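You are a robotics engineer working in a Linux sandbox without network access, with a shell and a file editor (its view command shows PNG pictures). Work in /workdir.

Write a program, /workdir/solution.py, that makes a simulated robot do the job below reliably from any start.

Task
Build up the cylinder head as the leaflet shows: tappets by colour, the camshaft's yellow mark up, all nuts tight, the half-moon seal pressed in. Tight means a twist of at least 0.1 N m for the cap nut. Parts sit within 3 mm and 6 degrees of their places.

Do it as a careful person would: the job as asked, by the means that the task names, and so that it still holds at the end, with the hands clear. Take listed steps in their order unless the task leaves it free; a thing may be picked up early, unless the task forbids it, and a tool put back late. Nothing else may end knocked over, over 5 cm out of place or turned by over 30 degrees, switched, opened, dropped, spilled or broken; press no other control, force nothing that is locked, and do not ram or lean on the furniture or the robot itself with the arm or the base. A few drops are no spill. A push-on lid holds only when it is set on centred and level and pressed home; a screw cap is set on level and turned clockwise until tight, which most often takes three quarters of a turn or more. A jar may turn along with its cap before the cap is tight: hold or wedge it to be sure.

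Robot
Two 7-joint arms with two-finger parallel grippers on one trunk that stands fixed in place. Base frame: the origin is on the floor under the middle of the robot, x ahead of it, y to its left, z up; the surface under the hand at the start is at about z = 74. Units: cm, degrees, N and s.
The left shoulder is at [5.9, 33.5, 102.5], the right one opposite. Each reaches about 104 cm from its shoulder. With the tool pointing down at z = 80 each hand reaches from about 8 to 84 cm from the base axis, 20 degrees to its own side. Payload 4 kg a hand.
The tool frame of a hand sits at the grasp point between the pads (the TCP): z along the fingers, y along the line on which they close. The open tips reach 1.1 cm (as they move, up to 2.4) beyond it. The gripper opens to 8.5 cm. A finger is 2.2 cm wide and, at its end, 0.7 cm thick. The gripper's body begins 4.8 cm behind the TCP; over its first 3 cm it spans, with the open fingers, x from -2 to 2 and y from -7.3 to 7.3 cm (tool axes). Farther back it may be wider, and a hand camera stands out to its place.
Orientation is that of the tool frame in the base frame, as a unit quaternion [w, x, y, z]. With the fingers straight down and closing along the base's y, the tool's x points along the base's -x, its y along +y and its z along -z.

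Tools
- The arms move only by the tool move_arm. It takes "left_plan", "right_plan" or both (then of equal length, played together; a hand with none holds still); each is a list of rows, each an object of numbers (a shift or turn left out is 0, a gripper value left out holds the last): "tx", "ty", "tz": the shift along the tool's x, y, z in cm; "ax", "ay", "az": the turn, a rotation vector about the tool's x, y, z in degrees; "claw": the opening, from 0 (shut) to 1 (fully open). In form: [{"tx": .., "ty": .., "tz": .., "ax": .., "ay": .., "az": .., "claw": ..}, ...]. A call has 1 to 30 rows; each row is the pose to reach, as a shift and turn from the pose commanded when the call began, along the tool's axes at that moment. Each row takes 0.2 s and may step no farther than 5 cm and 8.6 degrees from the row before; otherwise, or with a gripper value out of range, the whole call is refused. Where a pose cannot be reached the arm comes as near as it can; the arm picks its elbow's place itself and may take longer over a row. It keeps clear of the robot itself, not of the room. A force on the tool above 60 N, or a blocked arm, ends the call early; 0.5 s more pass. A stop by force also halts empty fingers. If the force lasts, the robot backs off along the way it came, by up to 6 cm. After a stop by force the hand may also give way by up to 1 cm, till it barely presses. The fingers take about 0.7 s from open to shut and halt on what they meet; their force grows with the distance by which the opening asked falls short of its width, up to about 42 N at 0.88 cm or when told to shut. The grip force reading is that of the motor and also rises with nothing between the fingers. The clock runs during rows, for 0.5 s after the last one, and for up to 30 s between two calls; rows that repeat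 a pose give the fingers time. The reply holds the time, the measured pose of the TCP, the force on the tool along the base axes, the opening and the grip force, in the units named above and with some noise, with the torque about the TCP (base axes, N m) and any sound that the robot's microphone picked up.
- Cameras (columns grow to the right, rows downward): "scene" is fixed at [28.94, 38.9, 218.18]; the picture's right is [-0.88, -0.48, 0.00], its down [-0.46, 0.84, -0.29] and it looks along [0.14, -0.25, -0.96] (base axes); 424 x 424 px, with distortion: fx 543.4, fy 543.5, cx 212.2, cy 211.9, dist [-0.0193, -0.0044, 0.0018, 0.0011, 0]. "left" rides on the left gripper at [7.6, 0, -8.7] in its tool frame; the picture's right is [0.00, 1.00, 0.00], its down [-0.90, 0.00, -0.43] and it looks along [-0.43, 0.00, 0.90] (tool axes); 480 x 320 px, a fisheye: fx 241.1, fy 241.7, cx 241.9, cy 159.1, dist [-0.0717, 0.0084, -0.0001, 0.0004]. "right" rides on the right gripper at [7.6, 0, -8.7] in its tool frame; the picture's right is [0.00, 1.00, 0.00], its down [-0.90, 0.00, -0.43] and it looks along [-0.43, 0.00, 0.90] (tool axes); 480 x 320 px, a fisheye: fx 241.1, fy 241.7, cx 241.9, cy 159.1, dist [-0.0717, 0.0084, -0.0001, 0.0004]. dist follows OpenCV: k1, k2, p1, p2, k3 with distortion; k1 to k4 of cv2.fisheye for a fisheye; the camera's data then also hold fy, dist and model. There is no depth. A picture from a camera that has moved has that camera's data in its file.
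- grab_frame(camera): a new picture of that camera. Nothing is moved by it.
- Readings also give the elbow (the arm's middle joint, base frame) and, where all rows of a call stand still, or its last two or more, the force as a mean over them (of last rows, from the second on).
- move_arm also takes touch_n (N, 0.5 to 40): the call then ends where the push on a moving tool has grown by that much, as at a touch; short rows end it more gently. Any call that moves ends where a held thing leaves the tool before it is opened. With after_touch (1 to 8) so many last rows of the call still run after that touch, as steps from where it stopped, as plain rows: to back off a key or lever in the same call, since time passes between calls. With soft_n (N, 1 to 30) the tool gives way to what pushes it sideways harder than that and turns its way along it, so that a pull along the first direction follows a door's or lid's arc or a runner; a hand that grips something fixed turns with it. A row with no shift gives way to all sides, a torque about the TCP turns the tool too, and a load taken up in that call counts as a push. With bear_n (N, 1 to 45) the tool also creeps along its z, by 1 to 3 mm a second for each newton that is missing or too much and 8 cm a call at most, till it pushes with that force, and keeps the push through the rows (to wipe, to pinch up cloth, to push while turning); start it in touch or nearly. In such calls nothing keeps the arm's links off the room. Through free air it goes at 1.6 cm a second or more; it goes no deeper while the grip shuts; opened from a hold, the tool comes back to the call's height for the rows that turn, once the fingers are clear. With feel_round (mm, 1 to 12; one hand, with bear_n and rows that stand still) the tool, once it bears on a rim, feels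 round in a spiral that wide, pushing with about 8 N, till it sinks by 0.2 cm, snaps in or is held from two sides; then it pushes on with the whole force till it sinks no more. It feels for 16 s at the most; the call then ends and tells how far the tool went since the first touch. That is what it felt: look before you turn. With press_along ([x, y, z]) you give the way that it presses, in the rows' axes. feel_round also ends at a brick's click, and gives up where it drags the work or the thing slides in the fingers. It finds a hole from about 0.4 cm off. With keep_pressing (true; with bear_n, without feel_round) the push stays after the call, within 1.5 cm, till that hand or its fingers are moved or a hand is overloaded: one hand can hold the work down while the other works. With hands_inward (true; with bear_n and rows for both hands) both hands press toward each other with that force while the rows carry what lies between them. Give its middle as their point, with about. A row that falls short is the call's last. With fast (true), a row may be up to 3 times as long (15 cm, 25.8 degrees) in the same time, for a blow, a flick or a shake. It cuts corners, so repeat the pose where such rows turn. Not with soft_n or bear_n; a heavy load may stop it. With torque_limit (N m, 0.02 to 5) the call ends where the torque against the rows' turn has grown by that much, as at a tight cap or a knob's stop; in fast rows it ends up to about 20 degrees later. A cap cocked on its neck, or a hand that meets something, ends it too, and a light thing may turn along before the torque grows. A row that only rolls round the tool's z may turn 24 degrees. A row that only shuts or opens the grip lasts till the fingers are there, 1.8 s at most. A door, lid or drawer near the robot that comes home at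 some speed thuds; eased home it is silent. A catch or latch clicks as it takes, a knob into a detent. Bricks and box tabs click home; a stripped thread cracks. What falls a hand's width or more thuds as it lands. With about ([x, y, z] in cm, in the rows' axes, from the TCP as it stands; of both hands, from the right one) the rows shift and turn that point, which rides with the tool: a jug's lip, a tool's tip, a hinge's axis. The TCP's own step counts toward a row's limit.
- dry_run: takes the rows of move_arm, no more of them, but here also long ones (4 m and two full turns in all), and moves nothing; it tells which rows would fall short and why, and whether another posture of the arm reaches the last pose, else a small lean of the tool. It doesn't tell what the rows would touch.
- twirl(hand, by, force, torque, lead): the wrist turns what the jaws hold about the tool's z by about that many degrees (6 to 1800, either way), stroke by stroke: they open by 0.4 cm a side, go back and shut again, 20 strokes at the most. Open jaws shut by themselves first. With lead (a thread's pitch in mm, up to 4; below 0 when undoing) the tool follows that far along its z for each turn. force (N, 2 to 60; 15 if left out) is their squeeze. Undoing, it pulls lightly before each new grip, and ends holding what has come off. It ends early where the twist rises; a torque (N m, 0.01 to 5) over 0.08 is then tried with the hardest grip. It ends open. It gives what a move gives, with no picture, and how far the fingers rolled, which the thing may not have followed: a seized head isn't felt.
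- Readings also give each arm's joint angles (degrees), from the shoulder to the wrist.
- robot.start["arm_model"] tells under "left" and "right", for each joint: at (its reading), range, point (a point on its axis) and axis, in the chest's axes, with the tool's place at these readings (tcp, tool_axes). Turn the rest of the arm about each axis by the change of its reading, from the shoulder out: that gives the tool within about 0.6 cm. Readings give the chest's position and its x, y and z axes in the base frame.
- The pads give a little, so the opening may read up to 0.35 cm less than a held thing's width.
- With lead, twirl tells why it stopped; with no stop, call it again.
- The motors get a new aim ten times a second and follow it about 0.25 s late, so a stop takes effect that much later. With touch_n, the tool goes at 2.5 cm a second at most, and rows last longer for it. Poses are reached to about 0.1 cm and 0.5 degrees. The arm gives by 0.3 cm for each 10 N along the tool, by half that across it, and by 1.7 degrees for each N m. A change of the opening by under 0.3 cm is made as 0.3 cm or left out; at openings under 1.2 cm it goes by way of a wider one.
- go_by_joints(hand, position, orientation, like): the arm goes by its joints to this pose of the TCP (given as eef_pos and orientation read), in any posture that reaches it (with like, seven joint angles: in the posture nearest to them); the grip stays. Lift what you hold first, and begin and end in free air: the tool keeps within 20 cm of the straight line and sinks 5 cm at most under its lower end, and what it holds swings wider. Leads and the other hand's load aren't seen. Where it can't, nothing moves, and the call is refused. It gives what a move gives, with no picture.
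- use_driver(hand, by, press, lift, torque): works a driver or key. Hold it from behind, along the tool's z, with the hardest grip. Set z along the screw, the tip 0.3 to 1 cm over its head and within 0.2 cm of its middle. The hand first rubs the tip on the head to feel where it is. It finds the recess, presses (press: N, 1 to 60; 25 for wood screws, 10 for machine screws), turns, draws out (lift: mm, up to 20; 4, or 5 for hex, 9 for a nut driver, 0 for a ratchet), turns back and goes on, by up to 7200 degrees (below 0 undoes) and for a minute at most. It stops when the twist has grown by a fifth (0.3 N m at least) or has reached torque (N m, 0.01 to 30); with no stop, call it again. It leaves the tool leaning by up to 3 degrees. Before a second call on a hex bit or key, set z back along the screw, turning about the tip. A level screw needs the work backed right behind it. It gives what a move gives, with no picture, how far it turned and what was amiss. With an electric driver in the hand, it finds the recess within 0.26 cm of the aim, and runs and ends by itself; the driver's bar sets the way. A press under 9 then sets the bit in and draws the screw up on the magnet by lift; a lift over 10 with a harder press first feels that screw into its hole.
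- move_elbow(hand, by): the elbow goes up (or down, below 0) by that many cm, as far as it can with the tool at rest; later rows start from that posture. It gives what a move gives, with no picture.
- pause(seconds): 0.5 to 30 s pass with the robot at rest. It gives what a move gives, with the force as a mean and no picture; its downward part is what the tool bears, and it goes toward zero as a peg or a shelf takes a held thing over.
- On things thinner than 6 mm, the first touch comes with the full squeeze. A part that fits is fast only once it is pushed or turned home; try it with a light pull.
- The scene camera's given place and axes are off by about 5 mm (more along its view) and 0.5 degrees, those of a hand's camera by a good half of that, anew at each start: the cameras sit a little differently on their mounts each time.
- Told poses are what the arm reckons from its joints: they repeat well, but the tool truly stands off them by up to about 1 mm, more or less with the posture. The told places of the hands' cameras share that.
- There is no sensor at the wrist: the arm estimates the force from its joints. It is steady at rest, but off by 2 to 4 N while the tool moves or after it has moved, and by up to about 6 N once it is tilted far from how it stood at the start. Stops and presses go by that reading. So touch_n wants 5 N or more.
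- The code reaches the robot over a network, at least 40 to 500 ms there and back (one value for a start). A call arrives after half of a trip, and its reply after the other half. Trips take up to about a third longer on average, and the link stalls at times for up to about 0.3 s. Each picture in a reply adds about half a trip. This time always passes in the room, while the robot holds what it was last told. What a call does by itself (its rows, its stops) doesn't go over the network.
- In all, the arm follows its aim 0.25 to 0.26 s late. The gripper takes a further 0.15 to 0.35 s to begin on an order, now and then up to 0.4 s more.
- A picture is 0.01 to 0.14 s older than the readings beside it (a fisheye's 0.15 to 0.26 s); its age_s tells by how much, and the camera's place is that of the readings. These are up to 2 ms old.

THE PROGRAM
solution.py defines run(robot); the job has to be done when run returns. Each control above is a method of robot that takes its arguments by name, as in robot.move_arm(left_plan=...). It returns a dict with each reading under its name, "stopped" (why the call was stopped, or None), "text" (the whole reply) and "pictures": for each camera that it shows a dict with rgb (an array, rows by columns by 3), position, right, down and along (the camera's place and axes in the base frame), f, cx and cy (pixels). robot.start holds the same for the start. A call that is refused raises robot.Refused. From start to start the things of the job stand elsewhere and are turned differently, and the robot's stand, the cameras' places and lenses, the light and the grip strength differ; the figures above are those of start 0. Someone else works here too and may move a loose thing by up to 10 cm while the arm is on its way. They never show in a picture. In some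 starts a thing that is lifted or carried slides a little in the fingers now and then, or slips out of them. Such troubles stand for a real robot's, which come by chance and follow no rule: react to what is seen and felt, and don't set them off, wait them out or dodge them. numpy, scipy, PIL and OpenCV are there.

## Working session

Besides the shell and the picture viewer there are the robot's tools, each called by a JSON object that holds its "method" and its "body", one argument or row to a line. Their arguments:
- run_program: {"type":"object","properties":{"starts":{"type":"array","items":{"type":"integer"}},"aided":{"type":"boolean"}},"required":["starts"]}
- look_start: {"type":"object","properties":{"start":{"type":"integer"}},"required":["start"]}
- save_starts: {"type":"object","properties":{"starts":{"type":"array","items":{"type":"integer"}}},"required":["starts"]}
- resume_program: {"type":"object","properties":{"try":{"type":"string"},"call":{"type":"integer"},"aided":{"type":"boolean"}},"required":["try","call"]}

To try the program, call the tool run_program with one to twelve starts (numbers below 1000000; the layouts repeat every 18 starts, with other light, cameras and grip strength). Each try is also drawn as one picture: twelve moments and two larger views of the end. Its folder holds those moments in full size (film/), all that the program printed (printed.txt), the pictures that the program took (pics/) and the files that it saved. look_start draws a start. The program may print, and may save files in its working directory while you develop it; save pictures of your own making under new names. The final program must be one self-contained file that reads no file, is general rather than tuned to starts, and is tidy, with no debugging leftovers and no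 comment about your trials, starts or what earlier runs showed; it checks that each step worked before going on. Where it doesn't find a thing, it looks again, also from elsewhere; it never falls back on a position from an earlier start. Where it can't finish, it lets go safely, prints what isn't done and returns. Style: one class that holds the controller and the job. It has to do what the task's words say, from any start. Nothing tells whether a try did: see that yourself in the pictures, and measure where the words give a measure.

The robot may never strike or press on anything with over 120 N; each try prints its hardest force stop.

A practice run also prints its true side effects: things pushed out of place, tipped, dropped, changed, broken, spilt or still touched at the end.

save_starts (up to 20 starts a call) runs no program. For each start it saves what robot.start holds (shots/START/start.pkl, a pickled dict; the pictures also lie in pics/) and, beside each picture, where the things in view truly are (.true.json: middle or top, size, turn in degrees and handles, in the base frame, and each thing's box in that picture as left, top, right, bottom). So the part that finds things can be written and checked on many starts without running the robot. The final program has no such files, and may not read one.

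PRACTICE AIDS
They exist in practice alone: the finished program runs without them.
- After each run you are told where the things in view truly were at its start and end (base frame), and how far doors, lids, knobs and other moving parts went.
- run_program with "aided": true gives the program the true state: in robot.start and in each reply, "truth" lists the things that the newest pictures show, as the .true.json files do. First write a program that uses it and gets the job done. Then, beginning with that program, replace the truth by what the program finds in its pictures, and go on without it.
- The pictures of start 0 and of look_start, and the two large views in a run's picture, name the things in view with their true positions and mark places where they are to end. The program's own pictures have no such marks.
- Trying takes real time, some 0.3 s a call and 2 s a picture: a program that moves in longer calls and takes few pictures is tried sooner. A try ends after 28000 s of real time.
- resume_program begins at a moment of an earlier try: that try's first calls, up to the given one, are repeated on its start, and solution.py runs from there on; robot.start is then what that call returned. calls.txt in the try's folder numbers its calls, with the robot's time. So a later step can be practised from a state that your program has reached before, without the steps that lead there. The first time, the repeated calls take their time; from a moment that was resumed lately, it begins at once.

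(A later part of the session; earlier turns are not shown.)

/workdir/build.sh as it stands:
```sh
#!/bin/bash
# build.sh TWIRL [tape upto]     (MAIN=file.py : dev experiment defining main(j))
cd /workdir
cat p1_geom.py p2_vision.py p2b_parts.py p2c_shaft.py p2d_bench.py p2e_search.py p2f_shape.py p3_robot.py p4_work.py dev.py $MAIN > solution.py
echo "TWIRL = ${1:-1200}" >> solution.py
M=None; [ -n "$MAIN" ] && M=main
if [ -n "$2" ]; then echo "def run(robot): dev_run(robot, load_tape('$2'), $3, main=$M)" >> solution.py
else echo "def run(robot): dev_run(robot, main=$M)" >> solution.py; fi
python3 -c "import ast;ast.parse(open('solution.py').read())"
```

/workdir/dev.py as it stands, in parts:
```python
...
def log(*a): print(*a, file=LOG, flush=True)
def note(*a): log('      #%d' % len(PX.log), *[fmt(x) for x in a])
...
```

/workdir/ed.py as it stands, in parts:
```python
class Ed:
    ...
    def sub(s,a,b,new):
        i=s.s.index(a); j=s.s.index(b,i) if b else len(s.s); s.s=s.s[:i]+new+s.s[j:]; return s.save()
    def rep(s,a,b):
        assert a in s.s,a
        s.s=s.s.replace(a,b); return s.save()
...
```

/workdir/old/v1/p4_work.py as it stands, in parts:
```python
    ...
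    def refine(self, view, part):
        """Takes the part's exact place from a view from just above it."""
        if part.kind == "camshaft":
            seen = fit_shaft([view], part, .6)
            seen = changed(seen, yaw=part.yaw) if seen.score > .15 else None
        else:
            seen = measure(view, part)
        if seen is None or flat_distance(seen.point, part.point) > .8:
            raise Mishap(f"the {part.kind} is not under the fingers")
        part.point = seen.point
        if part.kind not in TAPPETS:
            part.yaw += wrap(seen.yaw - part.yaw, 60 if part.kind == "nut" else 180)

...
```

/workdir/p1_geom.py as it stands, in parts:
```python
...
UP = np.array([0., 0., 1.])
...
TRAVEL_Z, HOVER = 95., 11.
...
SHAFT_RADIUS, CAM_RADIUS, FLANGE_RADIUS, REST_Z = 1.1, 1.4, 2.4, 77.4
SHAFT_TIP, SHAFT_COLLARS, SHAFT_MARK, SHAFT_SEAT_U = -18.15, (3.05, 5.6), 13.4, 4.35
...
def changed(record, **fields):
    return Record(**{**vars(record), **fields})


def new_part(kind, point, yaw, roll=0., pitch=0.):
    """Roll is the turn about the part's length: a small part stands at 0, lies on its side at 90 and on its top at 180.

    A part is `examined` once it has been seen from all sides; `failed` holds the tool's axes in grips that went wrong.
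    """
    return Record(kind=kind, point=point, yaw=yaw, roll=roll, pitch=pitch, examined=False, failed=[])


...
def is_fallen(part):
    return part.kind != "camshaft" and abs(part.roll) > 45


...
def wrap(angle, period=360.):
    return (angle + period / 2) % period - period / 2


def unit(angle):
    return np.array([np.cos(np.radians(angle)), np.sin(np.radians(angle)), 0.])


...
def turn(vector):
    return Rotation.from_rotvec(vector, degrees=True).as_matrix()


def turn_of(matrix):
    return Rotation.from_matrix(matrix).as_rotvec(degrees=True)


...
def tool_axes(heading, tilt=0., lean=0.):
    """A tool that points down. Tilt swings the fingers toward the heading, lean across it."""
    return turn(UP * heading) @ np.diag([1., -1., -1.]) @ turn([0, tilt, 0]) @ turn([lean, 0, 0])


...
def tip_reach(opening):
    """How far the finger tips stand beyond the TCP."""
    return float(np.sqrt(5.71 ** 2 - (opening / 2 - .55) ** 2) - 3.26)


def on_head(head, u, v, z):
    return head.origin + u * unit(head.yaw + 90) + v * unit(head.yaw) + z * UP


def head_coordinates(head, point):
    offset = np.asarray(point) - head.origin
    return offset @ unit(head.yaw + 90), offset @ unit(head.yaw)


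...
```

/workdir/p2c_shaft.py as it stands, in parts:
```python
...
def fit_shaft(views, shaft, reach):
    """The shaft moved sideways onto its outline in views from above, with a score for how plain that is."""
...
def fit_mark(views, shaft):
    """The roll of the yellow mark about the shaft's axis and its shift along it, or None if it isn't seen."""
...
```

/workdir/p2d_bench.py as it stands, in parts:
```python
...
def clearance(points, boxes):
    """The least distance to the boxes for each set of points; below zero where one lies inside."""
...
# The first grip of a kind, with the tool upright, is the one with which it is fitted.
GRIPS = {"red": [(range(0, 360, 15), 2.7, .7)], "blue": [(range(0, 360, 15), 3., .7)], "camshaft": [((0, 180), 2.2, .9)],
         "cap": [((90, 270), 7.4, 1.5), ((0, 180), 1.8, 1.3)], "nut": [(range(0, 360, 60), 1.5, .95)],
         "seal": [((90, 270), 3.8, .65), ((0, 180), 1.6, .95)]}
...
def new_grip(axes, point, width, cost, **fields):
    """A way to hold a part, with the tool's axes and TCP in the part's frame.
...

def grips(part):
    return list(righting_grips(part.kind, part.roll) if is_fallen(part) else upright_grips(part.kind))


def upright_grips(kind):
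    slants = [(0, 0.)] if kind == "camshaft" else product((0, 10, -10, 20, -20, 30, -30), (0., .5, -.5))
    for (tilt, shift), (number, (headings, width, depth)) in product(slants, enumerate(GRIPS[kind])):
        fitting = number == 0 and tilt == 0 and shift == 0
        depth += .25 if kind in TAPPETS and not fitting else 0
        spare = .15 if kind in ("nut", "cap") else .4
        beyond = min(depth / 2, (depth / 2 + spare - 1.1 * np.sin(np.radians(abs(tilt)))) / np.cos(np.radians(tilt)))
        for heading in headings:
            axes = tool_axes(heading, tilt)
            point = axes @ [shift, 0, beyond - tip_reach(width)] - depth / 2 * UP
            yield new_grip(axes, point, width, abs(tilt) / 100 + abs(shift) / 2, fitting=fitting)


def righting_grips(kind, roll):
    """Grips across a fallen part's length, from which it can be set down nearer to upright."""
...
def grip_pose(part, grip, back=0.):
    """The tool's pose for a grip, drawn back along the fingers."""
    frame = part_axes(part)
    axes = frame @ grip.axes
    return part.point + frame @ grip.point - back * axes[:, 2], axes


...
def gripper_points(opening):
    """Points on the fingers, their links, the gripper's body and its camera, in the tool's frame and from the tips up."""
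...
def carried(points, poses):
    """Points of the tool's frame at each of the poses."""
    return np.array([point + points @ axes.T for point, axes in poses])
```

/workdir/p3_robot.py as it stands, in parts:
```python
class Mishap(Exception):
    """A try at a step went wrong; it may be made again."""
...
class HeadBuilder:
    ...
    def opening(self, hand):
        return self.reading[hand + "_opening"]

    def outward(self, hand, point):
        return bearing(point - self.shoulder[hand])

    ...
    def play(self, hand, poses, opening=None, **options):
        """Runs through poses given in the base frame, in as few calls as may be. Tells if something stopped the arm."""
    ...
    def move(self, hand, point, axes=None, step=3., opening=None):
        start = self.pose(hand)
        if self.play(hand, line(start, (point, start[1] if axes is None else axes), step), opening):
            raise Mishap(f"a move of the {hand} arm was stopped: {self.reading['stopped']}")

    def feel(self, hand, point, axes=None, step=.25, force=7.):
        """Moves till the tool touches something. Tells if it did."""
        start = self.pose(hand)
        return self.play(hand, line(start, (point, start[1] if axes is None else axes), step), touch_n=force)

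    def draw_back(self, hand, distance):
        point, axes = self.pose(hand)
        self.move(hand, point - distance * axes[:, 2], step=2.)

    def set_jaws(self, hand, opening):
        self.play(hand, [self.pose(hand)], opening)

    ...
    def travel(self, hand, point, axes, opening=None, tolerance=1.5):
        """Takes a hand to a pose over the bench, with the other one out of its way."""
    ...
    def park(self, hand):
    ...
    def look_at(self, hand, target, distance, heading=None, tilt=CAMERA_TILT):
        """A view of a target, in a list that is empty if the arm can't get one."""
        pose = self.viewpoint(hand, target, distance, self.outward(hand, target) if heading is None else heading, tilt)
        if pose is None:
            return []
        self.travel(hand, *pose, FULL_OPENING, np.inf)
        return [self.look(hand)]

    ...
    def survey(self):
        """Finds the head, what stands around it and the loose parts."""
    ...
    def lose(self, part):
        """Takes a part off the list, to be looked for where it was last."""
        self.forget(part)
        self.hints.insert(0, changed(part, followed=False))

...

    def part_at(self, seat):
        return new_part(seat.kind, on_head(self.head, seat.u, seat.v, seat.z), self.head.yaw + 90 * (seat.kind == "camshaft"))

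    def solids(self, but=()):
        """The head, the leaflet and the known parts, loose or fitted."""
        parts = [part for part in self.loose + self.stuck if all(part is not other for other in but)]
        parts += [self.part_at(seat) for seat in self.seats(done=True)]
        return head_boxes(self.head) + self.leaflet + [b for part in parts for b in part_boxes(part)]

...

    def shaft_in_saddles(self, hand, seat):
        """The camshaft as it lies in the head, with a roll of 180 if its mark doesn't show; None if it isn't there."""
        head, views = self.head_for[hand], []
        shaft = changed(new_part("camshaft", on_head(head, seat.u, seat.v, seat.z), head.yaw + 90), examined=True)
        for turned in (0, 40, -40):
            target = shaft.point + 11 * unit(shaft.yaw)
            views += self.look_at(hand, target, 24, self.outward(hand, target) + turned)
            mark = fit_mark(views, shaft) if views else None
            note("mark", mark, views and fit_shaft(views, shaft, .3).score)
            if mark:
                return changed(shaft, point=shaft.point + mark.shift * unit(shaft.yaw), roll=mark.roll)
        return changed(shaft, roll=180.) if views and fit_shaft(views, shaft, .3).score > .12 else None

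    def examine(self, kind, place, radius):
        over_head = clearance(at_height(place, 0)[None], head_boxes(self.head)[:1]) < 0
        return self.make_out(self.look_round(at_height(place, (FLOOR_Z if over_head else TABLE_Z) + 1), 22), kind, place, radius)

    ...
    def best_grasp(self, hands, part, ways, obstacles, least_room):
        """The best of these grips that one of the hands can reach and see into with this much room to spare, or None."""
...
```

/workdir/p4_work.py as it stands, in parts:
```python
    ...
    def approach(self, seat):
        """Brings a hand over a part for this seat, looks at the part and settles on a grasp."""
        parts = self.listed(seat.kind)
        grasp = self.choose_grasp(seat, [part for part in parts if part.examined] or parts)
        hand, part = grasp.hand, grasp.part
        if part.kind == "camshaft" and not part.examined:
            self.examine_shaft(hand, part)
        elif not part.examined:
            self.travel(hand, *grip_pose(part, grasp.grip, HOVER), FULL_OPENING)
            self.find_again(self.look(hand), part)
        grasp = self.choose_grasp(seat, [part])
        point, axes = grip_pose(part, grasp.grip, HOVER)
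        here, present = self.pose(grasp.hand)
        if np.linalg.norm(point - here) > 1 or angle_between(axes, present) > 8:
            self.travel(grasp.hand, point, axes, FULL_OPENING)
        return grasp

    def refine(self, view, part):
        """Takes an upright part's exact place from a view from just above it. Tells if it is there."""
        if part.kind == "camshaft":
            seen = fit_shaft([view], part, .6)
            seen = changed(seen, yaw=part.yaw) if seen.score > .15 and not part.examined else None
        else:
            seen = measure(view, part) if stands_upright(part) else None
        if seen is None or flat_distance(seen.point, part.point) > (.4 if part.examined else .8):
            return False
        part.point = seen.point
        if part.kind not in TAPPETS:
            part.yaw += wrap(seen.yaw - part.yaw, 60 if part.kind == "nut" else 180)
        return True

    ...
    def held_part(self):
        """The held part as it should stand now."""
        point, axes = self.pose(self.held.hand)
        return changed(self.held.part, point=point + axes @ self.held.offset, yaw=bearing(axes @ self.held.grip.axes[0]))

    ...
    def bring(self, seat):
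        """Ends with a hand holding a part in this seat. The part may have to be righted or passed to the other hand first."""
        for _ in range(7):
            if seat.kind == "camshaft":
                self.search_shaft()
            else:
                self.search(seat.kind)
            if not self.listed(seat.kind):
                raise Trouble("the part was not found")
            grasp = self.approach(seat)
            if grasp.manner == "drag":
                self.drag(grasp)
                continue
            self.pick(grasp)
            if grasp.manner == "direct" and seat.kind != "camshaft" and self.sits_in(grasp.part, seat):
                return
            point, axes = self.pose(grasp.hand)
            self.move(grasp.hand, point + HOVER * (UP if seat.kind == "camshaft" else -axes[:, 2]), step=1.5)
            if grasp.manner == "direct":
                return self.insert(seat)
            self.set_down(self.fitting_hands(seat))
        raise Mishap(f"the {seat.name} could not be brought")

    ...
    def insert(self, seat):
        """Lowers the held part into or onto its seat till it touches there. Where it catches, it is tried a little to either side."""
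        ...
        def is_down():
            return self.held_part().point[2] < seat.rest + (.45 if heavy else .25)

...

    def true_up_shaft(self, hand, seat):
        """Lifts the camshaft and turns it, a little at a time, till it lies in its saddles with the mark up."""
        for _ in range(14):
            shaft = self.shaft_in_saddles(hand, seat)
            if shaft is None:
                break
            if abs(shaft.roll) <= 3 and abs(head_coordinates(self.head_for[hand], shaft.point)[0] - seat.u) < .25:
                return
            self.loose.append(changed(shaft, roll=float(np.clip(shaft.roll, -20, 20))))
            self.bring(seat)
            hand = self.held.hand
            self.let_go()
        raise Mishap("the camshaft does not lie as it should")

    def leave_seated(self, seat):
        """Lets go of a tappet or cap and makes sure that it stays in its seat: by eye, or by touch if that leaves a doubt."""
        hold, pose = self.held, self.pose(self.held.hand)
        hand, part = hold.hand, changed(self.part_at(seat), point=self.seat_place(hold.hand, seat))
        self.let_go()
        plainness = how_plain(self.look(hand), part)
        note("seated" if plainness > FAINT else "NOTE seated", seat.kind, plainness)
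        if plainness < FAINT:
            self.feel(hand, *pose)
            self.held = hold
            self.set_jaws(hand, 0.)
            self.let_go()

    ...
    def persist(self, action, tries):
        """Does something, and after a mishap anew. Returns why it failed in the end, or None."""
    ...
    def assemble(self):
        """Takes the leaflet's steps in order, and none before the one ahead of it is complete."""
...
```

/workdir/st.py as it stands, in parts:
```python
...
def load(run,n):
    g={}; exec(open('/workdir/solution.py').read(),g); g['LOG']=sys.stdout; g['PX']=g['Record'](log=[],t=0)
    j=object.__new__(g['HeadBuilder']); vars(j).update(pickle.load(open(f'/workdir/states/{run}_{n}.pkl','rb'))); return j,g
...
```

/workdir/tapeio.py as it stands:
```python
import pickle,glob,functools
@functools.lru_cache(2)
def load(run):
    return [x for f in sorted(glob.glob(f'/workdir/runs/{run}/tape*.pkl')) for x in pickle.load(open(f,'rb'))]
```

```bash
cd /workdir && ls states; cat st.py; cat cs.sh; cat t15.py; ls runs | tail -12
```

```text
017_start12_233.pkl
017_start5_655.pkl
019_start32_543.pkl
019_start47_338.pkl
019_start47_495.pkl
sh_017_start11.pkl
sh_017_start14.pkl
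sh_017_start15.pkl
sh_017_start16.pkl
sh_017_start5.pkl
sh_017_start6.pkl
sh_017_start7.pkl
sh_017_start9.pkl
sh_018_start18.pkl
sh_018_start19.pkl
sh_018_start19d.pkl
sh_018_start20.pkl
sh_018_start21.pkl
sh_018_start21d.pkl
sh_018_start22.pkl
sh_018_start23.pkl
sh_018_start23d.pkl
sh_018_start24.pkl
sh_018_start25.pkl
sh_018_start25d.pkl
sh_018_start26.pkl
sh_018_start26d.pkl
sh_018_start30.pkl
sh_018_start30d.pkl
# st.py run n [n...] : replay a run with its own program and store the builder's state before call n ; load(run,n) gives it with the current build
import sys,os,pickle
def load(run,n):
    g={}; exec(open('/workdir/solution.py').read(),g); g['LOG']=sys.stdout; g['PX']=g['Record'](log=[],t=0)
    j=object.__new__(g['HeadBuilder']); vars(j).update(pickle.load(open(f'/workdir/states/{run}_{n}.pkl','rb'))); return j,g
if __name__=='__main__':
    RUN=sys.argv[1]; NS=[int(a) for a in sys.argv[2:]]
    os.makedirs('/tmp/rp',exist_ok=True); os.chdir('/tmp/rp'); exec(open(f'/workdir/runs/{RUN}/solution.py').read())
    LOG=open('log.txt','w')
    class R: Refused=RuntimeError
    class P2(Proxy):
        def __getattr__(s,name):
            if len(s.log) in NS:
                pickle.dump({k:v for k,v in vars(j).items() if k!='robot'},open(f'/workdir/states/{RUN}_{len(s.log)}.pkl','wb'))
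                if len(s.log)==max(NS): os._exit(0)
            return Proxy.__getattr__(s,name)
    PX=P2(R(),load_tape(RUN),10**9); j=HeadBuilder(PX); j.survey(); j.assemble()
#!/bin/bash
# cs.sh run lines : camshaft story after its drop
sed -n '/NOTE drop camshaft/,/fit \[camshaft\] ->/p' /workdir/runs/$1/log.txt | grep -e MISHAP -e NOTE -e ' mark '  -e 'approach .*camshaft.*->' -e ' in \[' -e blocked | grep -v 'dropped$' | sed -e 's/   *#/#/' -e 's/camshaft //g; s/NOTE //; s/approach .camshaft. ->/A/' -e 's/ yaw=/ y/g; s/ roll=/ r/g; s/ pitch=/ p/g; s/ score=0/ s/g; s/ cost=.*//; s/ t[0-9]*\]/]/; s/\([0-9][0-9]\.[0-9]\)[0-9]/\1/g; s/MISHAP/M/' | cut -c1-120 | head -${2:-12}
import tapeio,re,numpy as np,sys
for s in sys.argv[2:]:
    run=sys.argv[1]+'_start'+s; L=open(f'runs/{run}/log.txt').read(); n0=int(re.search(r'#(\d+) NOTE drop camshaft',L)[1])
    ox,oy,yaw=map(float,re.findall(r'fit_mount.*origin=\[([-\d.]+),([-\d.]+).*?yaw=([-\d.]+)',L)[-1]); c,si=np.cos(np.radians(yaw)),np.sin(np.radians(yaw))
    import pickle,os; last=None; out=[]
    for k in range(n0//150,n0//150+3):
        if not os.path.exists(f'runs/{run}/tape{k:02d}.pkl'): break
        for i,e in enumerate(pickle.load(open(f'runs/{run}/tape{k:02d}.pkl','rb'))):
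            if k*150+i<n0: continue
            for t in e[2].get('truth',[]):
                if t['name']=='camshaft' and e[0]=='grab_frame':
                    p=t['centre']; cur=(p,t['yaw']+180,t['tilt'])
                    if (last is None or np.linalg.norm(np.array(p)-last[0])>.3 or abs(cur[2]-last[2])>4) and len(out)<4: out.append(f"{k*150+i}:{cur} uv({-(p[0]-ox)*si+(p[1]-oy)*c:.1f},{(p[0]-ox)*c+(p[1]-oy)*si:.1f})"); last=cur
    print(s,round(yaw+90),*out)
020_start3
020_start4
021_start1
021_start10
021_start13
021_start14
021_start17
021_start2
021_start29
021_start7
021_start8
021_start9
```

```bash
cd /workdir && ./cs.sh 021_start14 24 | cut -c1-260; echo; python3 t15.py 021 14 17 | cut -c1-900
```

```text
#552 drop [4.37,-12.6] 95.0
#590 shaft {[42.5,-9.29,76.9] y89.2 p-2.86 s.24}
#601 close {[42.5,-9.28,77.2] y90.0 p-2.86 s.39}
#601 M no grip was found for the camshaft
#639 shaft {[42.5,-9.38,76.9] y89.5 p-2.81 s.25}
#650 close {[42.5,-9.32,77.3] y89.8 p-2.01 s.39}
#650 M no grip was found for the camshaft
#688 shaft {[42.5,-9.38,76.9] y89.2 p-2.86 s.27}
#699 close {[42.5,-9.29,77.4] y89.8 p-1.88 s.39}
#699 M no grip was found for the camshaft
#737 shaft {[42.5,-9.32,77.0] y89.6 p-3.55 s.25}
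#747 close {[42.5,-9.3,77.4] y89.8 p-2.23 s.37}
#747 M no grip was found for the camshaft
#787 shaft {[42.5,-9.38,77.1] y89.5 p-2.82 s.25}
#797 close {[42.5,-9.27,77.4] y89.9 p-2.01 s.4}
#797 M no grip was found for the camshaft
#836 shaft {[42.6,-9.36,77.1] y88.8 p-2.69 s.26}
#847 close {[42.5,-9.27,76.9] y90.0 p-4.53 s.38}
#847 M no grip was found for the camshaft
#885 shaft {[42.5,-9.37,76.9] y88.7 p-2.82 s.24}
#896 close {[42.5,-9.28,77.5] y89.7 p-1.44 s.39}
#896 M no grip was found for the camshaft
#934 shaft {[42.6,-9.32,77.1] y89.1 p-2.86 s.25}
#945 close {[42.6,-9.29,77.1] y89.5 p-3.83 s.38}

14 102 555:([42.7, -11.4, 77.1], 90.0, 62) uv(2.2,-13.6)
17 81 942:([47.6, 4.9, 77.4], 81.0, 90) uv(2.2,-16.0) 999:([63.4, 2.2, 91.0], 81.0, 78) uv(2.0,0.0) 1003:([63.4, 2.2, 86.0], 81.0, 78) uv(2.0,0.0) 1024:([63.2, 1.9, 85.6], 81.0, 78) uv(1.7,-0.1)
```

```bash
cd /workdir && cat ed.py; ./cs.sh 021_start7 60 | cut -c1-150
```

```text
class Ed:
    def __init__(s,p): s.p=p; s.s=open(p).read()
    def sub(s,a,b,new):
        i=s.s.index(a); j=s.s.index(b,i) if b else len(s.s); s.s=s.s[:i]+new+s.s[j:]; return s.save()
    def rep(s,a,b):
        assert a in s.s,a
        s.s=s.s.replace(a,b); return s.save()
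    def save(s): open(s.p,'w').write(s.s); return s
#418 drop [4.36,-12.5] 94.9
#457 shaft {[31.4,12.6,78.0] y92.8 p0.86 s.22}
#466 close {[31.7,12.5,77.5] y92.5 p0.29 s.39}
[457-467] A {left {[31.5,12.5,77.4] y92.5 s.22} grip(180,w2.2,c0.00) room=1.2
#487 blocked, felt round
#487 in [0.11,0.12,0.43] [-1.4,-1.3,-3.8]
#493 mark {roll=108.0 shift=-0.12 s.14} 0.42
[493-493] A {left {[47.5,13.3,84.2] y92.9 r20.0} grip(180,w2.2,c0.00) room=0.17
#502 opening 2.83 2.2
#508 opening 2.88 2.2
#524 in [0.02,0.04,0.12] [-1.2,-1.4,-2.3]
#530 mark {roll=102.0 shift=-0.17 s.18} 0.45
[530-530] A {left {[47.5,13.3,84.2] y92.9 r20.0} grip(180,w2.2,c0.00) room=0.17
#539 opening 2.92 2.2
#545 opening 2.83 2.2
#561 in [0.06,-0.0,0.25] [-1.1,-1.0,-4.2]
#567 mark {roll=105.0 shift=-0.1 s.17} 0.4
[567-567] A {left {[47.5,13.3,84.2] y92.9 r20.0} grip(180,w2.2,c0.00) room=0.17
#586 in [0.06,-0.0,0.09] [-0.5,-1.0,-4.1]
#592 mark {roll=111.0 shift=-0.05 s.23} 0.39
[592-592] A {left {[47.5,13.4,84.2] y92.9 r20.0} grip(180,w2.2,c0.00) room=0.17
#611 in [0.04,0.07,0.07] [-0.3,-0.4,-4.0]
#617 mark {roll=83.0 shift=-0.1 s.37} 0.44
[617-617] A {left {[47.5,13.3,84.2] y92.9 r20.0} grip(180,w2.2,c0.00) room=0.17
#623 met [0.55,0.0,1.83]
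#623 M the was not gripped squarely
#663 shaft {[47.3,13.4,84.5] y93.3 p-2.9 s.31}
#672 close {[47.3,13.3,84.5] y92.5 p-1.18 s.38}
[663-673] A {left {[47.5,13.3,84.5] y92.8 r12.0 p-1.18 s.31} grip(180,w2.2,c0.00) room=0.65
#679 met [0.34,0.02,1.65]
#679 M the was not gripped squarely
#719 shaft {[47.6,13.4,84.3] y92.3 p-1.34 s.32}
#728 close {[47.6,13.4,84.4] y92.3 p-1.17 s.39}
[719-728] A {left {[47.4,13.4,84.4] y92.4 r12.0 p-1.17 s.32} grip(180,w2.2,c0.00) room=0.59
#747 in [0.01,0.08,0.38] [-1.4,-1.3,-4.7]
#753 mark {roll=1.0 shift=-0.02 s.26} 0.46
```

```bash
cd /workdir && mkdir -p old/v4 && cp p*.py dev.py old/v4/ && python3 - <<'E'
from ed import Ed
b=Ed('p2d_bench.py')
b.rep('''GRIPS = {"red": [(range(0, 360, 15), 2.7, .7)], "blue": [(range(0, 360, 15), 3., .7)], "camshaft": [((0, 180), 2.2, .9)],
''','''GRIPS = {"red": [(range(0, 360, 15), 2.7, .7)], "blue": [(range(0, 360, 15), 3., .7)],
''')
b.sub('def grips(part):','    for (tilt, shift), (number','''def grips(part):
    if part.kind == "camshaft":
        return [shaft_grip(0., SHAFT_RADIUS, heading, lean) for heading, lean in product((0, 180), (0, 12, -12, 24, -24))]
    return list(righting_grips(part.kind, part.roll) if is_fallen(part) else upright_grips(part.kind))


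def shaft_grip(station, radius, heading, lean):
    """A grip across the camshaft this far along it, with the tool turned about it by `lean`."""
    axes = turn([lean, 0, 0]) @ tool_axes(heading)
    return new_grip(axes, station * unit(0) + (.9 - tip_reach(2 * radius)) * axes[:, 2], 2 * radius, abs(lean) / 10, fitting=True)


def upright_grips(kind):
    slants = product((0, 10, -10, 20, -20, 30, -30), (0., .5, -.5))
''')
r=Ed('p3_robot.py')
r.sub('    def draw_back(','    def set_jaws','''    def draw_back(self, hand, distance, step=2.):
        """Draws the hand back along its fingers, or straight up with the camshaft."""
        point, axes = self.pose(hand)
        self.move(hand, point + distance * (UP if self.held and self.held.part.kind == "camshaft" else -axes[:, 2]), step=step)

''')
r.sub('    def shaft_in_saddles','    def examine(self','''    def shaft_in_saddles(self, hand, seat):
        """How far the camshaft is rolled and shifted in its saddles, taken as half a turn if its mark doesn't show; None if it isn't there."""
        shaft, views = self.part_at(seat, hand), []
        for turned in (0, 40, -40):
            target = shaft.point + 11 * unit(shaft.yaw)
            views += self.look_at(hand, target, 24, self.outward(hand, target) + turned)
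            mark = fit_mark(views, shaft) if views else None
            note("mark", mark, views and fit_shaft(views, shaft, .3).score)
            if mark:
                return mark if abs(mark.roll) < 30 else changed(mark, shift=0.)
        return Record(roll=180., shift=0.) if views and fit_shaft(views, shaft, .3).score > .12 else None

''')
r.sub('    def part_at(','    def solids','''    def part_at(self, seat, hand=None):
        head = self.head_for.get(hand, self.head)
        return new_part(seat.kind, on_head(head, seat.u, seat.v, seat.z), head.yaw + 90 * (seat.kind == "camshaft"))

''')
w=Ed('p4_work.py')
w.rep('''seen.score > .15 and not part.examined else None''','''seen.score > .15 else None''')
w.rep('''        if part.kind == "camshaft" and not part.examined:''','''        if part.kind == "camshaft":''')
w.rep('''            point, axes = self.pose(grasp.hand)
            self.move(grasp.hand, point + HOVER * (UP if seat.kind == "camshaft" else -axes[:, 2]), step=1.5)
''','''            self.draw_back(grasp.hand, HOVER, 1.5)
''')
w.rep('(.45 if heavy else .25)','(.85 if heavy else .25)')
w.sub('    def true_up_shaft','    def leave_seated','''    def turn_shaft(self, hand, seat, error):
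        """Turns the camshaft in its saddles by its flange, as far as the arm allows, with that end raised so that the cams pass."""
        shaft = changed(self.part_at(seat, hand), examined=True)
        heading = 180 * (wrap(shaft.yaw - self.outward(hand, shaft.point)) > 90)

        def grip(lean, shift=0.):
            return shaft_grip(SHAFT_MARK + .4 + shift, FLANGE_RADIUS, heading, lean)

        def pose(lean, shift, lift, back=0.):
            return grip_pose(changed(shaft, point=shaft.point + lift * UP), grip(lean, shift), back)

        leans = [lean for lean in range(-40, 41, 5) if self.best_grasp([hand], shaft, [grip(lean)], self.solids(), .5)]
        if not leans:
            raise Mishap("the camshaft's flange can't be reached")
        first, last = np.clip(np.mean(leans) + error.roll * np.array([.5, -.5]), min(leans), max(leans))
        self.travel(hand, *pose(first, error.shift, .25, HOVER), 2 * FLANGE_RADIUS + 2)
        self.move(hand, *pose(first, error.shift, .25, 4.5), step=2.)
        if self.feel(hand, *pose(first, error.shift, .25), .4, 8.):
            raise Mishap("the fingers did not get round the camshaft's flange")
        self.set_jaws(hand, 0.)
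        arc = [pose(lean, shift, .7) for lean, shift in np.linspace((first, error.shift), (last, 0), 3 + int(abs(last - first) / 5))]
        self.play(hand, arc + [pose(last, 0., .25)])
        note("NOTE turned", leans[0], leans[-1], first, last, self.opening(hand), self.reading[hand + "_force"], self.reading["stopped"])
        self.set_jaws(hand, 2 * FLANGE_RADIUS + 2)
        self.draw_back(hand, 5.)

    def true_up_shaft(self, hand, seat):
        """Looks at the camshaft and turns it till it lies in its saddles with the mark up."""
        for _ in range(8):
            error = self.shaft_in_saddles(hand, seat)
            if error is None:
                break
            if abs(error.roll) <= 3 and abs(error.shift) < .25:
                return
            hand = "left" if on_head(self.head, seat.u + SHAFT_MARK, 0, 0)[1] > 0 else "right"
            self.turn_shaft(hand, seat, error)
        self.lose(self.part_at(seat))
        raise Mishap("the camshaft does not lie as it should")

''')
E
cat > x_cam.py <<'E'

def main(j):
    rng = np.random.default_rng(int(j.robot.start['pictures']['left']['f'] * 1000))
    dropped = []; old = j.route
    def route(hand, *a):
        poses = old(hand, *a)
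        if j.held and j.held.part.kind == 'camshaft' and not dropped:
            dropped.append(1)
            k = int(rng.integers(0, len(poses) - 1))
            j.play(hand, poses[:k]); start, axes = j.pose(hand); rows = []
            for point, target in poses[k:k + 2]:
                row = dict(zip(("tx", "ty", "tz", "ax", "ay", "az"), np.r_[axes.T @ (point - start), turn_of(axes.T @ target)].tolist())); rows.append(row)
            for row in rows: row['claw'] = min((j.held.opening + 1.) / 8.5, 1)
            j.reading = j.robot.move_arm(**{hand + '_plan': rows}); note('NOTE drop camshaft', np.array(head_coordinates(j.head, j.pose(hand)[0])), j.pose(hand)[0][2])
            j.lose(j.held_part()); j.held = None
            raise Mishap('dropped')
        return poses
    j.route = route
    j.steps = j.steps[:2]
    j.survey(); j.assemble()
    seat = j.steps[1][0]
    if seat.done:
        way = rng.choice([-1, 1])
        for k in range(int(rng.integers(1, 4))):
            j.turn_shaft('left', seat, Record(roll=100. * way, shift=0.)); j.shaft_in_saddles('left', seat)
        note('NOTE now true up')
        log(j.persist(lambda: j.true_up_shaft('left', seat), 1))
    j.park('left')
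BUDGET = 3000
E
MAIN=x_cam.py ./build.sh 60
cat > /tmp/t.py <<'E'
import sys; sys.path.insert(0,'/workdir')
from st import load
import numpy as np
j,g=load('019_start47',338); globals().update(g)
seat=j.steps[1][0]
for x in (48,56,64):
  for y in (-15,14):
    for yaw in (-15,15):
        j.head=Record(origin=np.array([x,y,0.]),yaw=yaw); j.head_for={}; j.leaflet=[]; j.loose=[]
        hand='left'; shaft=changed(j.part_at(seat,hand),examined=True)
        heading = 180 * (wrap(shaft.yaw - j.outward(hand, shaft.point)) > 90)
        L=[l for l in range(-40,41,5) if j.best_grasp([hand],shaft,[shaft_grip(SHAFT_MARK+.4,FLANGE_RADIUS,heading,l)],j.solids(),.5)]
        print(x,y,yaw,heading,L[:1],L[-1:],len(L))
E
OMP_NUM_THREADS=1 timeout 200 python3 /tmp/t.py
```

```text
48 -15 -15 180 [-30] [15] 10
48 -15 15 180 [-25] [30] 12
48 14 -15 180 [-30] [25] 12
48 14 15 180 [-15] [30] 10
56 -15 -15 180 [-30] [5] 8
56 -15 15 180 [-30] [25] 12
56 14 -15 180 [-30] [15] 10
56 14 15 180 [-30] [25] 12
64 -15 -15 180 [-30] [-5] 6
64 -15 15 180 [-30] [10] 9
64 14 -15 0 [-30] [5] 8
64 14 15 180 [-30] [20] 11
```

```bash
cd /workdir && sed -i 's/        heading = 180.*/        heading = 0/' /tmp/t.py && OMP_NUM_THREADS=1 timeout 200 python3 /tmp/t.py; cat >> /tmp/t.py <<'E'
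for l in (-30,-35,-40,-45):
    gr=shaft_grip(SHAFT_MARK+.4,FLANGE_RADIUS,0,l); P=gripper_points(gr.gap); W=carried(P,[grip_pose(shaft,gr)])[0]; c=clearance(W[:,None],j.solids()); print(l,c.min(),P[c.argmin()],head_coordinates(j.head,W[c.argmin()]),W[c.argmin()][2])
E
OMP_NUM_THREADS=1 timeout 200 python3 /tmp/t.py | tail -4
```

```text
48 -15 -15 0 [-30] [15] 10
48 -15 15 0 [-20] [30] 11
48 14 -15 0 [-30] [25] 12
48 14 15 0 [-15] [30] 10
56 -15 -15 0 [-30] [5] 8
56 -15 15 0 [-30] [25] 12
56 14 -15 0 [-30] [15] 10
56 14 15 0 [-30] [25] 12
64 -15 -15 0 [-30] [-5] 6
64 -15 15 0 [-30] [10] 9
64 14 -15 0 [-30] [5] 8
64 14 15 0 [-30] [20] 11
-30 0.637450009605421 [-2.         -4.3        -1.95600154] (np.float64(16.150000000000002), np.float64(-5.3229098197960765)) 84.8195502519941
-35 0.21445710871395474 [-2.         -4.3        -1.95600154] (np.float64(16.150000000000002), np.float64(-5.35665190328339)) 84.35327051731481
-40 0.1499999999999947 [-2.         -4.3        -1.95600154] (np.float64(16.149999999999995), np.float64(-5.3496266313518515)) 83.88582430145148
-45 0.14999999999999625 [-2.         -3.6        -1.95600154] (np.float64(16.15), np.float64(-4.806912723732279)) 83.91574389918914
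```

```bash
cd /workdir && python3 - <<'E'
from ed import Ed
w=Ed('p4_work.py')
w.rep('SHAFT_MARK + .4 + shift','SHAFT_MARK + .75 + shift').rep('range(-40, 41, 5) if self.best_grasp([hand], shaft, [grip(lean)], self.solids(), .5)','range(-45, 46, 5) if self.best_grasp([hand], shaft, [grip(lean)], self.solids(), .45)')
E
MAIN=x_cam.py ./build.sh 60
```

```text
(no output)
```

{"method": "run_program", "body": {
  "starts": [2,7,10,14,17,11,12,5],
  "aided": true
}}

```text
start 2: the program ran to its end; ended at 749 s after 498 calls; force stops 0; side effects: none; picture: runs/022_start2/film.png
truly, at the start (base frame, cm): inlet tappet middle [86.7, 22.5, 75.3], turned -53.0 degrees; exhaust tappet middle [63.7, 45.4, 75.3], turned -32.0 degrees; inlet tappet middle [63.1, 23.3, 76.1], turned -98.0 degrees; exhaust tappet middle [85.8, 41.2, 75.3], turned 84.0 degrees; inlet tappet middle [69.4, 22.4, 76.1], turned -98.0 degrees; exhaust tappet middle [63.9, 28.5, 76.1], turned -95.0 degrees; camshaft middle [47.1, 0.4, 77.4], turned -98.0 degrees; bearing cap middle [67.0, -26.0, 75.0], turned -90.0 degrees; bearing cap middle [69.1, -37.8, 75.0], turned 7.0 degrees; bearing cap middle [38.9, -38.3, 75.0], turned -7.0 degrees; cap nut middle [58.6, -21.7, 74.7], turned -95.0 degrees; cap nut middle [43.1, -22.6, 74.7], turned 117.0 degrees; cap nut middle [60.8, -29.8, 74.7], turned -131.0 degrees; cap nut middle [48.1, -20.8, 74.7], turned 105.0 degrees; cap nut middle [48.9, -37.0, 74.7], turned -141.0 degrees; cap nut middle [50.3, -45.4, 74.7], turned -90.0 degrees
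truly, at the end (base frame, cm): camshaft middle [62.9, -1.7, 84.2], turned -98.0 degrees; bearing cap middle [67.0, -26.0, 75.0], turned -90.0 degrees; bearing cap middle [69.1, -37.8, 75.0], turned 7.0 degrees; bearing cap middle [38.9, -38.3, 75.0], turned -7.0 degrees; cap nut middle [58.6, -21.7, 74.7], turned -95.0 degrees; cap nut middle [43.1, -22.6, 74.7], turned 117.0 degrees; cap nut middle [60.8, -29.8, 74.7], turned -131.0 degrees; cap nut middle [48.1, -20.8, 74.7], turned 105.0 degrees; cap nut middle [48.9, -37.0, 74.7], turned -141.0 degrees; cap nut middle [50.3, -45.4, 74.7], turned -90.0 degrees; half-moon seal middle [63.2, -41.3, 74.9], turned -46.0 degrees

start 7: the program ran to its end; ended at 1854 s after 1236 calls; force stops 0; side effects: none; picture: runs/022_start7/film.png
truly, at the start (base frame, cm): inlet tappet middle [49.3, 41.8, 76.1], turned -87.0 degrees; exhaust tappet middle [32.1, 50.5, 75.3], turned -92.0 degrees; inlet tappet middle [43.2, 35.9, 76.1], turned -87.0 degrees; exhaust tappet middle [55.3, 54.2, 75.3], turned 118.0 degrees; inlet tappet middle [49.6, 36.3, 76.1], turned -87.0 degrees; exhaust tappet middle [42.9, 41.7, 76.1], turned -89.0 degrees; camshaft middle [31.6, 10.5, 77.4], turned -87.0 degrees; bearing cap middle [71.5, -25.6, 75.0], turned -104.0 degrees; bearing cap middle [66.2, -7.7, 75.0], turned -155.0 degrees; bearing cap middle [31.9, -18.7, 75.0], turned 156.0 degrees; cap nut middle [35.4, -11.9, 74.7], turned -25.0 degrees; cap nut middle [46.9, -9.6, 74.7], turned -64.0 degrees; cap nut middle [48.2, -16.5, 74.7], turned 115.0 degrees; cap nut middle [51.5, -22.6, 74.7], turned -100.0 degrees; cap nut middle [43.6, -21.9, 74.7], turned -97.0 degrees; cap nut middle [36.5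, -26.9, 74.7], turned 132.0 degrees
truly, at the end (base frame, cm): inlet tappet middle [47.5, 11.7, 81.4], turned 134.0 degrees; inlet tappet middle [48.0, 2.9, 81.4], turned 175.0 degrees; inlet tappet middle [47.1, 20.5, 81.4], turned -171.0 degrees; camshaft middle [47.6, 11.3, 84.2], turned -87.0 degrees; bearing cap middle [71.5, -25.6, 75.0], turned -104.0 degrees; bearing cap middle [66.2, -7.7, 75.0], turned -155.0 degrees; bearing cap middle [31.9, -18.7, 75.0], turned 156.0 degrees; cap nut middle [35.4, -11.9, 74.7], turned -25.0 degrees; cap nut middle [46.9, -9.6, 74.7], turned -64.0 degrees; cap nut middle [48.2, -16.5, 74.7], turned 115.0 degrees; cap nut middle [51.5, -22.6, 74.7], turned -100.0 degrees; cap nut middle [43.6, -21.9, 74.7], turned -97.0 degrees; cap nut middle [36.5, -26.9, 74.7], turned 132.0 degrees; half-moon seal middle [58.2, -27.9, 74.9], turned 44.0 degrees

start 10: the program ran to its end; ended at 1453 s after 809 calls; force stops 0; side effects: none; picture: runs/022_start10/film.png
truly, at the start (base frame, cm): inlet tappet middle [79.2, 34.3, 75.3], turned -13.0 degrees; exhaust tappet middle [67.8, 40.8, 76.1], turned -101.0 degrees; inlet tappet middle [65.7, 30.1, 76.1], turned -101.0 degrees; exhaust tappet middle [91.8, 37.4, 75.3], turned -168.0 degrees; inlet tappet middle [79.9, 24.0, 75.3], turned -44.0 degrees; exhaust tappet middle [66.7, 35.5, 76.1], turned -101.0 degrees; camshaft middle [48.2, 8.3, 77.4], turned -101.0 degrees; bearing cap middle [44.8, -12.5, 75.0], turned 71.0 degrees; bearing cap middle [64.5, -24.4, 75.0], turned -2.0 degrees; bearing cap middle [46.0, -42.4, 75.0], turned 126.0 degrees; cap nut middle [55.5, -18.5, 74.7], turned -79.0 degrees; cap nut middle [51.9, -16.3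, 74.7], turned 177.0 degrees; cap nut middle [57.5, -22.7, 74.7], turned 72.0 degrees; cap nut middle [47.3, -19.1, 74.7], turned -103.0 degrees; cap nut middle [60.8, -17.0, 74.7], turned -58.0 degrees; cap nut middle [41.5, -26.3, 74.7], turned -117.0 degrees
truly, at the end (base frame, cm): inlet tappet middle [65.7, 14.2, 81.4], turned -115.0 degrees; exhaust tappet middle [61.2, -8.2, 81.4], turned -136.0 degrees; inlet tappet middle [64.0, 5.5, 81.4], turned 115.0 degrees; inlet tappet middle [62.2, -3.1, 81.4], turned -133.0 degrees; camshaft middle [64.5, 8.2, 85.0], turned -101.0 degrees; bearing cap middle [44.8, -12.5, 75.0], turned 71.0 degrees; bearing cap middle [64.5, -24.4, 75.0], turned -2.0 degrees; bearing cap middle [46.0, -42.4, 75.0], turned 126.0 degrees; cap nut middle [55.5, -18.5, 74.7], turned -79.0 degrees; cap nut middle [51.9, -16.3, 74.7], turned 177.0 degrees; cap nut middle [57.5, -22.7, 74.7], turned 72.0 degrees; cap nut middle [47.3, -19.1, 74.7], turned -103.0 degrees; cap nut middle [60.8, -17.0, 74.7], turned -58.0 degrees; cap nut middle [41.5, -26.3, 74.7], turned -117.0 degrees; half-moon seal middle [50.4, -28.4, 74.9], turned 176.0 degrees

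start 14: the program ran to its end; ended at 674 s after 449 calls; force stops 0; side effects: none; picture: runs/022_start14/film.png
truly, at the start (base frame, cm): inlet tappet middle [52.9, 21.8, 76.1], turned -78.0 degrees; exhaust tappet middle [45.5, 25.9, 76.1], turned -78.0 degrees; inlet tappet middle [54.6, 7.2, 75.3], turned -145.0 degrees; exhaust tappet middle [58.8, 30.8, 75.3], turned -177.0 degrees; inlet tappet middle [62.9, 14.7, 75.3], turned -45.0 degrees; exhaust tappet middle [46.6, 20.5, 76.1], turned -78.0 degrees; camshaft middle [40.4, -11.8, 77.4], turned -78.0 degrees; bearing cap middle [57.6, -60.0, 75.0], turned -32.0 degrees; bearing cap middle [79.5, -41.4, 75.0], turned 113.0 degrees; bearing cap middle [68.1, -6.6, 75.0], turned 13.0 degrees; cap nut middle [45.2, -32.0, 74.7], turned 47.0 degrees; cap nut middle [49.0, -35.5, 74.7], turned -20.0 degrees; cap nut middle [56.4, -40.9, 74.7], turned 56.0 degrees; cap nut middle [71.6, -37.6, 74.7], turned 129.0 degrees; cap nut middle [64.8, -42.2, 74.7], turned 18.0 degrees; half-moon seal middle [62.1, -50.9, 75.9], turned -78.0 degrees
truly, at the end (base frame, cm): inlet tappet middle [57.8, -16.7, 81.4], turned -39.0 degrees; exhaust tappet middle [58.9, -21.8, 81.4], turned -35.0 degrees; camshaft middle [56.1, -8.6, 84.2], turned -78.0 degrees; bearing cap middle [57.6, -60.0, 75.0], turned -32.0 degrees; bearing cap middle [79.5, -41.4, 75.0], turned 113.0 degrees; bearing cap middle [68.1, -6.6, 75.0], turned 13.0 degrees; cap nut middle [67.6, -15.2, 74.7], turned -93.0 degrees; cap nut middle [45.2, -32.0, 74.7], turned 47.0 degrees; cap nut middle [49.0, -35.5, 74.7], turned -20.0 degrees; cap nut middle [56.4, -40.9, 74.7], turned 56.0 degrees; cap nut middle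 [71.6, -37.6, 74.7], turned 129.0 degrees; cap nut middle [64.8, -42.2, 74.7], turned 18.0 degrees; half-moon seal middle [62.1, -50.9, 75.9], turned -78.0 degrees

start 17: the program ran to its end; ended at 1206 s after 741 calls; force stops 0; side effects: none; picture: runs/022_start17/film.png
truly, at the start (base frame, cm): inlet tappet middle [71.4, 31.8, 76.1], turned -99.0 degrees; exhaust tappet middle [58.1, 36.6, 75.3], turned 76.0 degrees; inlet tappet middle [64.2, 27.3, 76.1], turned -99.0 degrees; exhaust tappet middle [70.5, 47.0, 75.3], turned 23.0 degrees; inlet tappet middle [77.2, 17.8, 75.3], turned 104.0 degrees; exhaust tappet middle [65.1, 33.0, 76.1], turned -94.0 degrees; camshaft middle [47.6, 4.9, 77.4], turned -99.0 degrees; bearing cap middle [76.3, -5.0, 75.0], turned 64.0 degrees; bearing cap middle [68.0, -19.5, 75.0], turned -124.0 degrees; bearing cap middle [74.3, -32.1, 75.0], turned -125.0 degrees; cap nut middle [54.0, -20.7, 74.7], turned -123.0 degrees; cap nut middle [48.7, -16.8, 74.7], turned 133.0 degrees; cap nut middle [60.7, -20.8, 74.7], turned -111.0 degrees; cap nut middle [38.5, -16.7, 74.7], turned -133.0 degrees; cap nut middle [62.8, -29.8, 74.7], turned 41.0 degrees; cap nut middle [40.8, -24.3, 74.7], turned -13.0 degrees
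truly, at the end (base frame, cm): exhaust tappet middle [61.3, -11.1, 81.4], turned 14.0 degrees; camshaft middle [63.4, 2.3, 84.2], turned -99.0 degrees; bearing cap middle [76.3, -5.0, 75.0], turned 64.0 degrees; bearing cap middle [68.0, -19.5, 75.0], turned -124.0 degrees; bearing cap middle [74.3, -32.1, 75.0], turned -125.0 degrees; cap nut middle [54.0, -20.7, 74.7], turned -123.0 degrees; cap nut middle [48.7, -16.8, 74.7], turned 133.0 degrees; cap nut middle [60.7, -20.8, 74.7], turned -111.0 degrees; cap nut middle [38.5, -16.7, 74.7], turned -133.0 degrees; cap nut middle [62.8, -29.8, 74.7], turned 41.0 degrees; cap nut middle [40.8, -24.3, 74.7], turned -13.0 degrees; half-moon seal middle [68.4, -40.9, 74.9], turned 173.0 degrees

start 11: the program ran to its end; ended at 1450 s after 778 calls; force stops 0; side effects: none; picture: runs/022_start11/film.png
truly, at the start (base frame, cm): inlet tappet middle [68.1, 14.0, 76.1], turned -98.0 degrees; exhaust tappet middle [44.1, 18.4, 75.3], turned -165.0 degrees; inlet tappet middle [51.4, 0.9, 75.3], turned -58.0 degrees; exhaust tappet middle [68.9, 19.4, 76.1], turned -98.0 degrees; inlet tappet middle [83.9, -2.8, 75.3], turned 32.0 degrees; exhaust tappet middle [61.8, 14.6, 76.1], turned -96.0 degrees; camshaft middle [38.9, -23.6, 75.9], turned -89.0 degrees; bearing cap middle [69.6, -16.0, 75.0], turned -4.0 degrees; bearing cap middle [37.5, -48.3, 75.0], turned 4.0 degrees; bearing cap middle [58.6, -63.4, 75.0], turned 153.0 degrees; cap nut middle [64.9, -37.5, 74.7], turned 78.0 degrees; cap nut middle [57.4, -38.2, 74.7], turned -51.0 degrees; cap nut middle [50.7, -40.6, 74.7], turned -1.0 degrees; cap nut middle [61.4, -43.1, 74.7], turned -83.0 degrees; cap nut middle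 [50.2, -48.7, 74.7], turned 71.0 degrees; cap nut middle [45.4, -53.5, 74.7], turned 104.0 degrees
truly, at the end (base frame, cm): inlet tappet middle [60.7, -15.2, 81.4], turned -31.0 degrees; exhaust tappet middle [58.7, -29.0, 81.4], turned -138.0 degrees; inlet tappet middle [59.5, -23.9, 81.4], turned 16.0 degrees; exhaust tappet middle [61.2, -11.6, 81.4], turned -70.0 degrees; inlet tappet middle [62.0, -6.5, 81.4], turned -176.0 degrees; exhaust tappet middle [60.0, -20.3, 81.4], turned -58.0 degrees; camshaft middle [55.6, -18.1, 85.8], turned -100.0 degrees; bearing cap middle [69.6, -16.0, 75.0], turned -4.0 degrees; bearing cap middle [37.5, -48.3, 75.0], turned 4.0 degrees; bearing cap middle [58.6, -63.4, 75.0], turned 153.0 degrees; cap nut middle [64.9, -37.5, 74.7], turned 78.0 degrees; cap nut middle [57.4, -38.2, 74.7], turned -51.0 degrees; cap nut middle [50.7, -40.6, 74.7], turned -1.0 degrees; cap nut middle [61.4, -43.1, 74.7], turned -83.0 degrees; cap nut middle [50.2, -48.7, 74.7], turned 71.0 degrees; cap nut middle [45.4, -53.5, 74.7], turned 104.0 degrees

start 12: the program ran to its end; ended at 584 s after 415 calls; force stops 0; side effects: none; picture: runs/022_start12/film.png
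truly, at the start (base frame, cm): inlet tappet middle [67.2, 32.7, 75.3], turned -40.0 degrees; exhaust tappet middle [47.7, 40.2, 76.1], turned -95.0 degrees; inlet tappet middle [53.3, 20.7, 75.3], turned 17.0 degrees; exhaust tappet middle [54.0, 39.7, 76.1], turned -95.0 degrees; inlet tappet middle [64.3, 13.9, 75.3], turned 45.0 degrees; exhaust tappet middle [47.2, 34.7, 76.1], turned -95.0 degrees; camshaft middle [25.8, 7.7, 75.9], turned -92.0 degrees; bearing cap middle [58.4, -3.6, 75.0], turned 173.0 degrees; bearing cap middle [27.4, -33.9, 75.0], turned 62.0 degrees; bearing cap middle [30.8, -14.9, 75.0], turned 61.0 degrees; cap nut middle [46.8, -19.0, 74.7], turned -143.0 degrees; cap nut middle [51.9, -18.9, 74.7], turned -146.0 degrees; cap nut middle [43.7, -26.8, 74.7], turned -20.0 degrees; cap nut middle [41.0, -21.3, 74.7], turned 180.0 degrees; cap nut middle [41.1, -17.7, 74.7], turned 178.0 degrees; cap nut middle [24.7, -22.2, 74.7], turned 147.0 degrees
truly, at the end (base frame, cm): inlet tappet middle [48.0, 4.6, 81.4], turned -131.0 degrees; inlet tappet middle [48.7, 13.4, 81.4], turned -155.0 degrees; exhaust tappet middle [46.9, -9.3, 81.4], turned 161.0 degrees; inlet tappet middle [47.3, -4.1, 81.4], turned -31.0 degrees; exhaust tappet middle [48.3, 8.2, 81.4], turned 169.0 degrees; camshaft middle [48.0, 4.2, 84.2], turned -95.0 degrees; bearing cap middle [58.4, -3.6, 75.0], turned 173.0 degrees; bearing cap middle [27.4, -33.9, 75.0], turned 62.0 degrees; bearing cap middle [30.8, -14.9, 75.0], turned 61.0 degrees; cap nut middle [46.8, -19.0, 74.7], turned -143.0 degrees; cap nut middle [51.9, -18.9, 74.7], turned -146.0 degrees; cap nut middle [43.7, -26.8, 74.7], turned -20.0 degrees; cap nut middle [41.0, -21.3, 74.7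], turned 180.0 degrees; cap nut middle [41.1, -17.7, 74.7], turned 178.0 degrees; cap nut middle [24.7, -22.2, 74.7], turned 147.0 degrees; half-moon seal middle [46.1, -36.8, 74.9], turned 107.0 degrees

start 5: the program ran to its end; ended at 962 s after 555 calls; force stops 0; side effects: none; picture: runs/022_start5/film.png
truly, at the start (base frame, cm): inlet tappet middle [80.3, 10.6, 75.3], turned -139.0 degrees; exhaust tappet middle [61.3, 33.9, 76.1], turned -104.0 degrees; inlet tappet middle [58.6, 23.2, 76.1], turned -104.0 degrees; exhaust tappet middle [83.5, 24.0, 75.3], turned -98.0 degrees; inlet tappet middle [69.3, 5.2, 75.3], turned -104.0 degrees; exhaust tappet middle [59.9, 28.6, 76.1], turned -104.0 degrees; camshaft middle [40.2, 2.3, 77.4], turned -104.0 degrees; bearing cap middle [27.6, -41.6, 75.0], turned -153.0 degrees; bearing cap middle [36.6, -51.8, 75.0], turned -61.0 degrees; bearing cap middle [54.3, -37.9, 75.0], turned -62.0 degrees; cap nut middle [52.0, -25.0, 74.7], turned -43.0 degrees; cap nut middle [51.7, -21.0, 74.7], turned -21.0 degrees; cap nut middle [37.6, -28.0, 74.7], turned 67.0 degrees; cap nut middle [33.1, -20.9, 74.7], turned 173.0 degrees; cap nut middle [61.4, -30.6, 74.7], turned 79.0 degrees; cap nut middle [47.5, -26.5, 74.7], turned -109.0 degrees
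truly, at the end (base frame, cm): exhaust tappet middle [52.4, -14.8, 81.4], turned 92.0 degrees; camshaft middle [55.7, -1.6, 84.2], turned -104.0 degrees; bearing cap middle [27.6, -41.6, 75.0], turned -153.0 degrees; bearing cap middle [36.6, -51.8, 75.0], turned -61.0 degrees; bearing cap middle [54.3, -37.9, 75.0], turned -62.0 degrees; cap nut middle [52.0, -25.0, 74.7], turned -43.0 degrees; cap nut middle [51.7, -21.0, 74.7], turned -21.0 degrees; cap nut middle [37.6, -28.0, 74.7], turned 67.0 degrees; cap nut middle [33.1, -20.9, 74.7], turned 173.0 degrees; cap nut middle [61.4, -30.6, 74.7], turned 79.0 degrees; cap nut middle [47.5, -26.5, 74.7], turned -109.0 degrees; half-moon seal middle [46.3, -36.6, 74.9], turned -67.0 degrees
```

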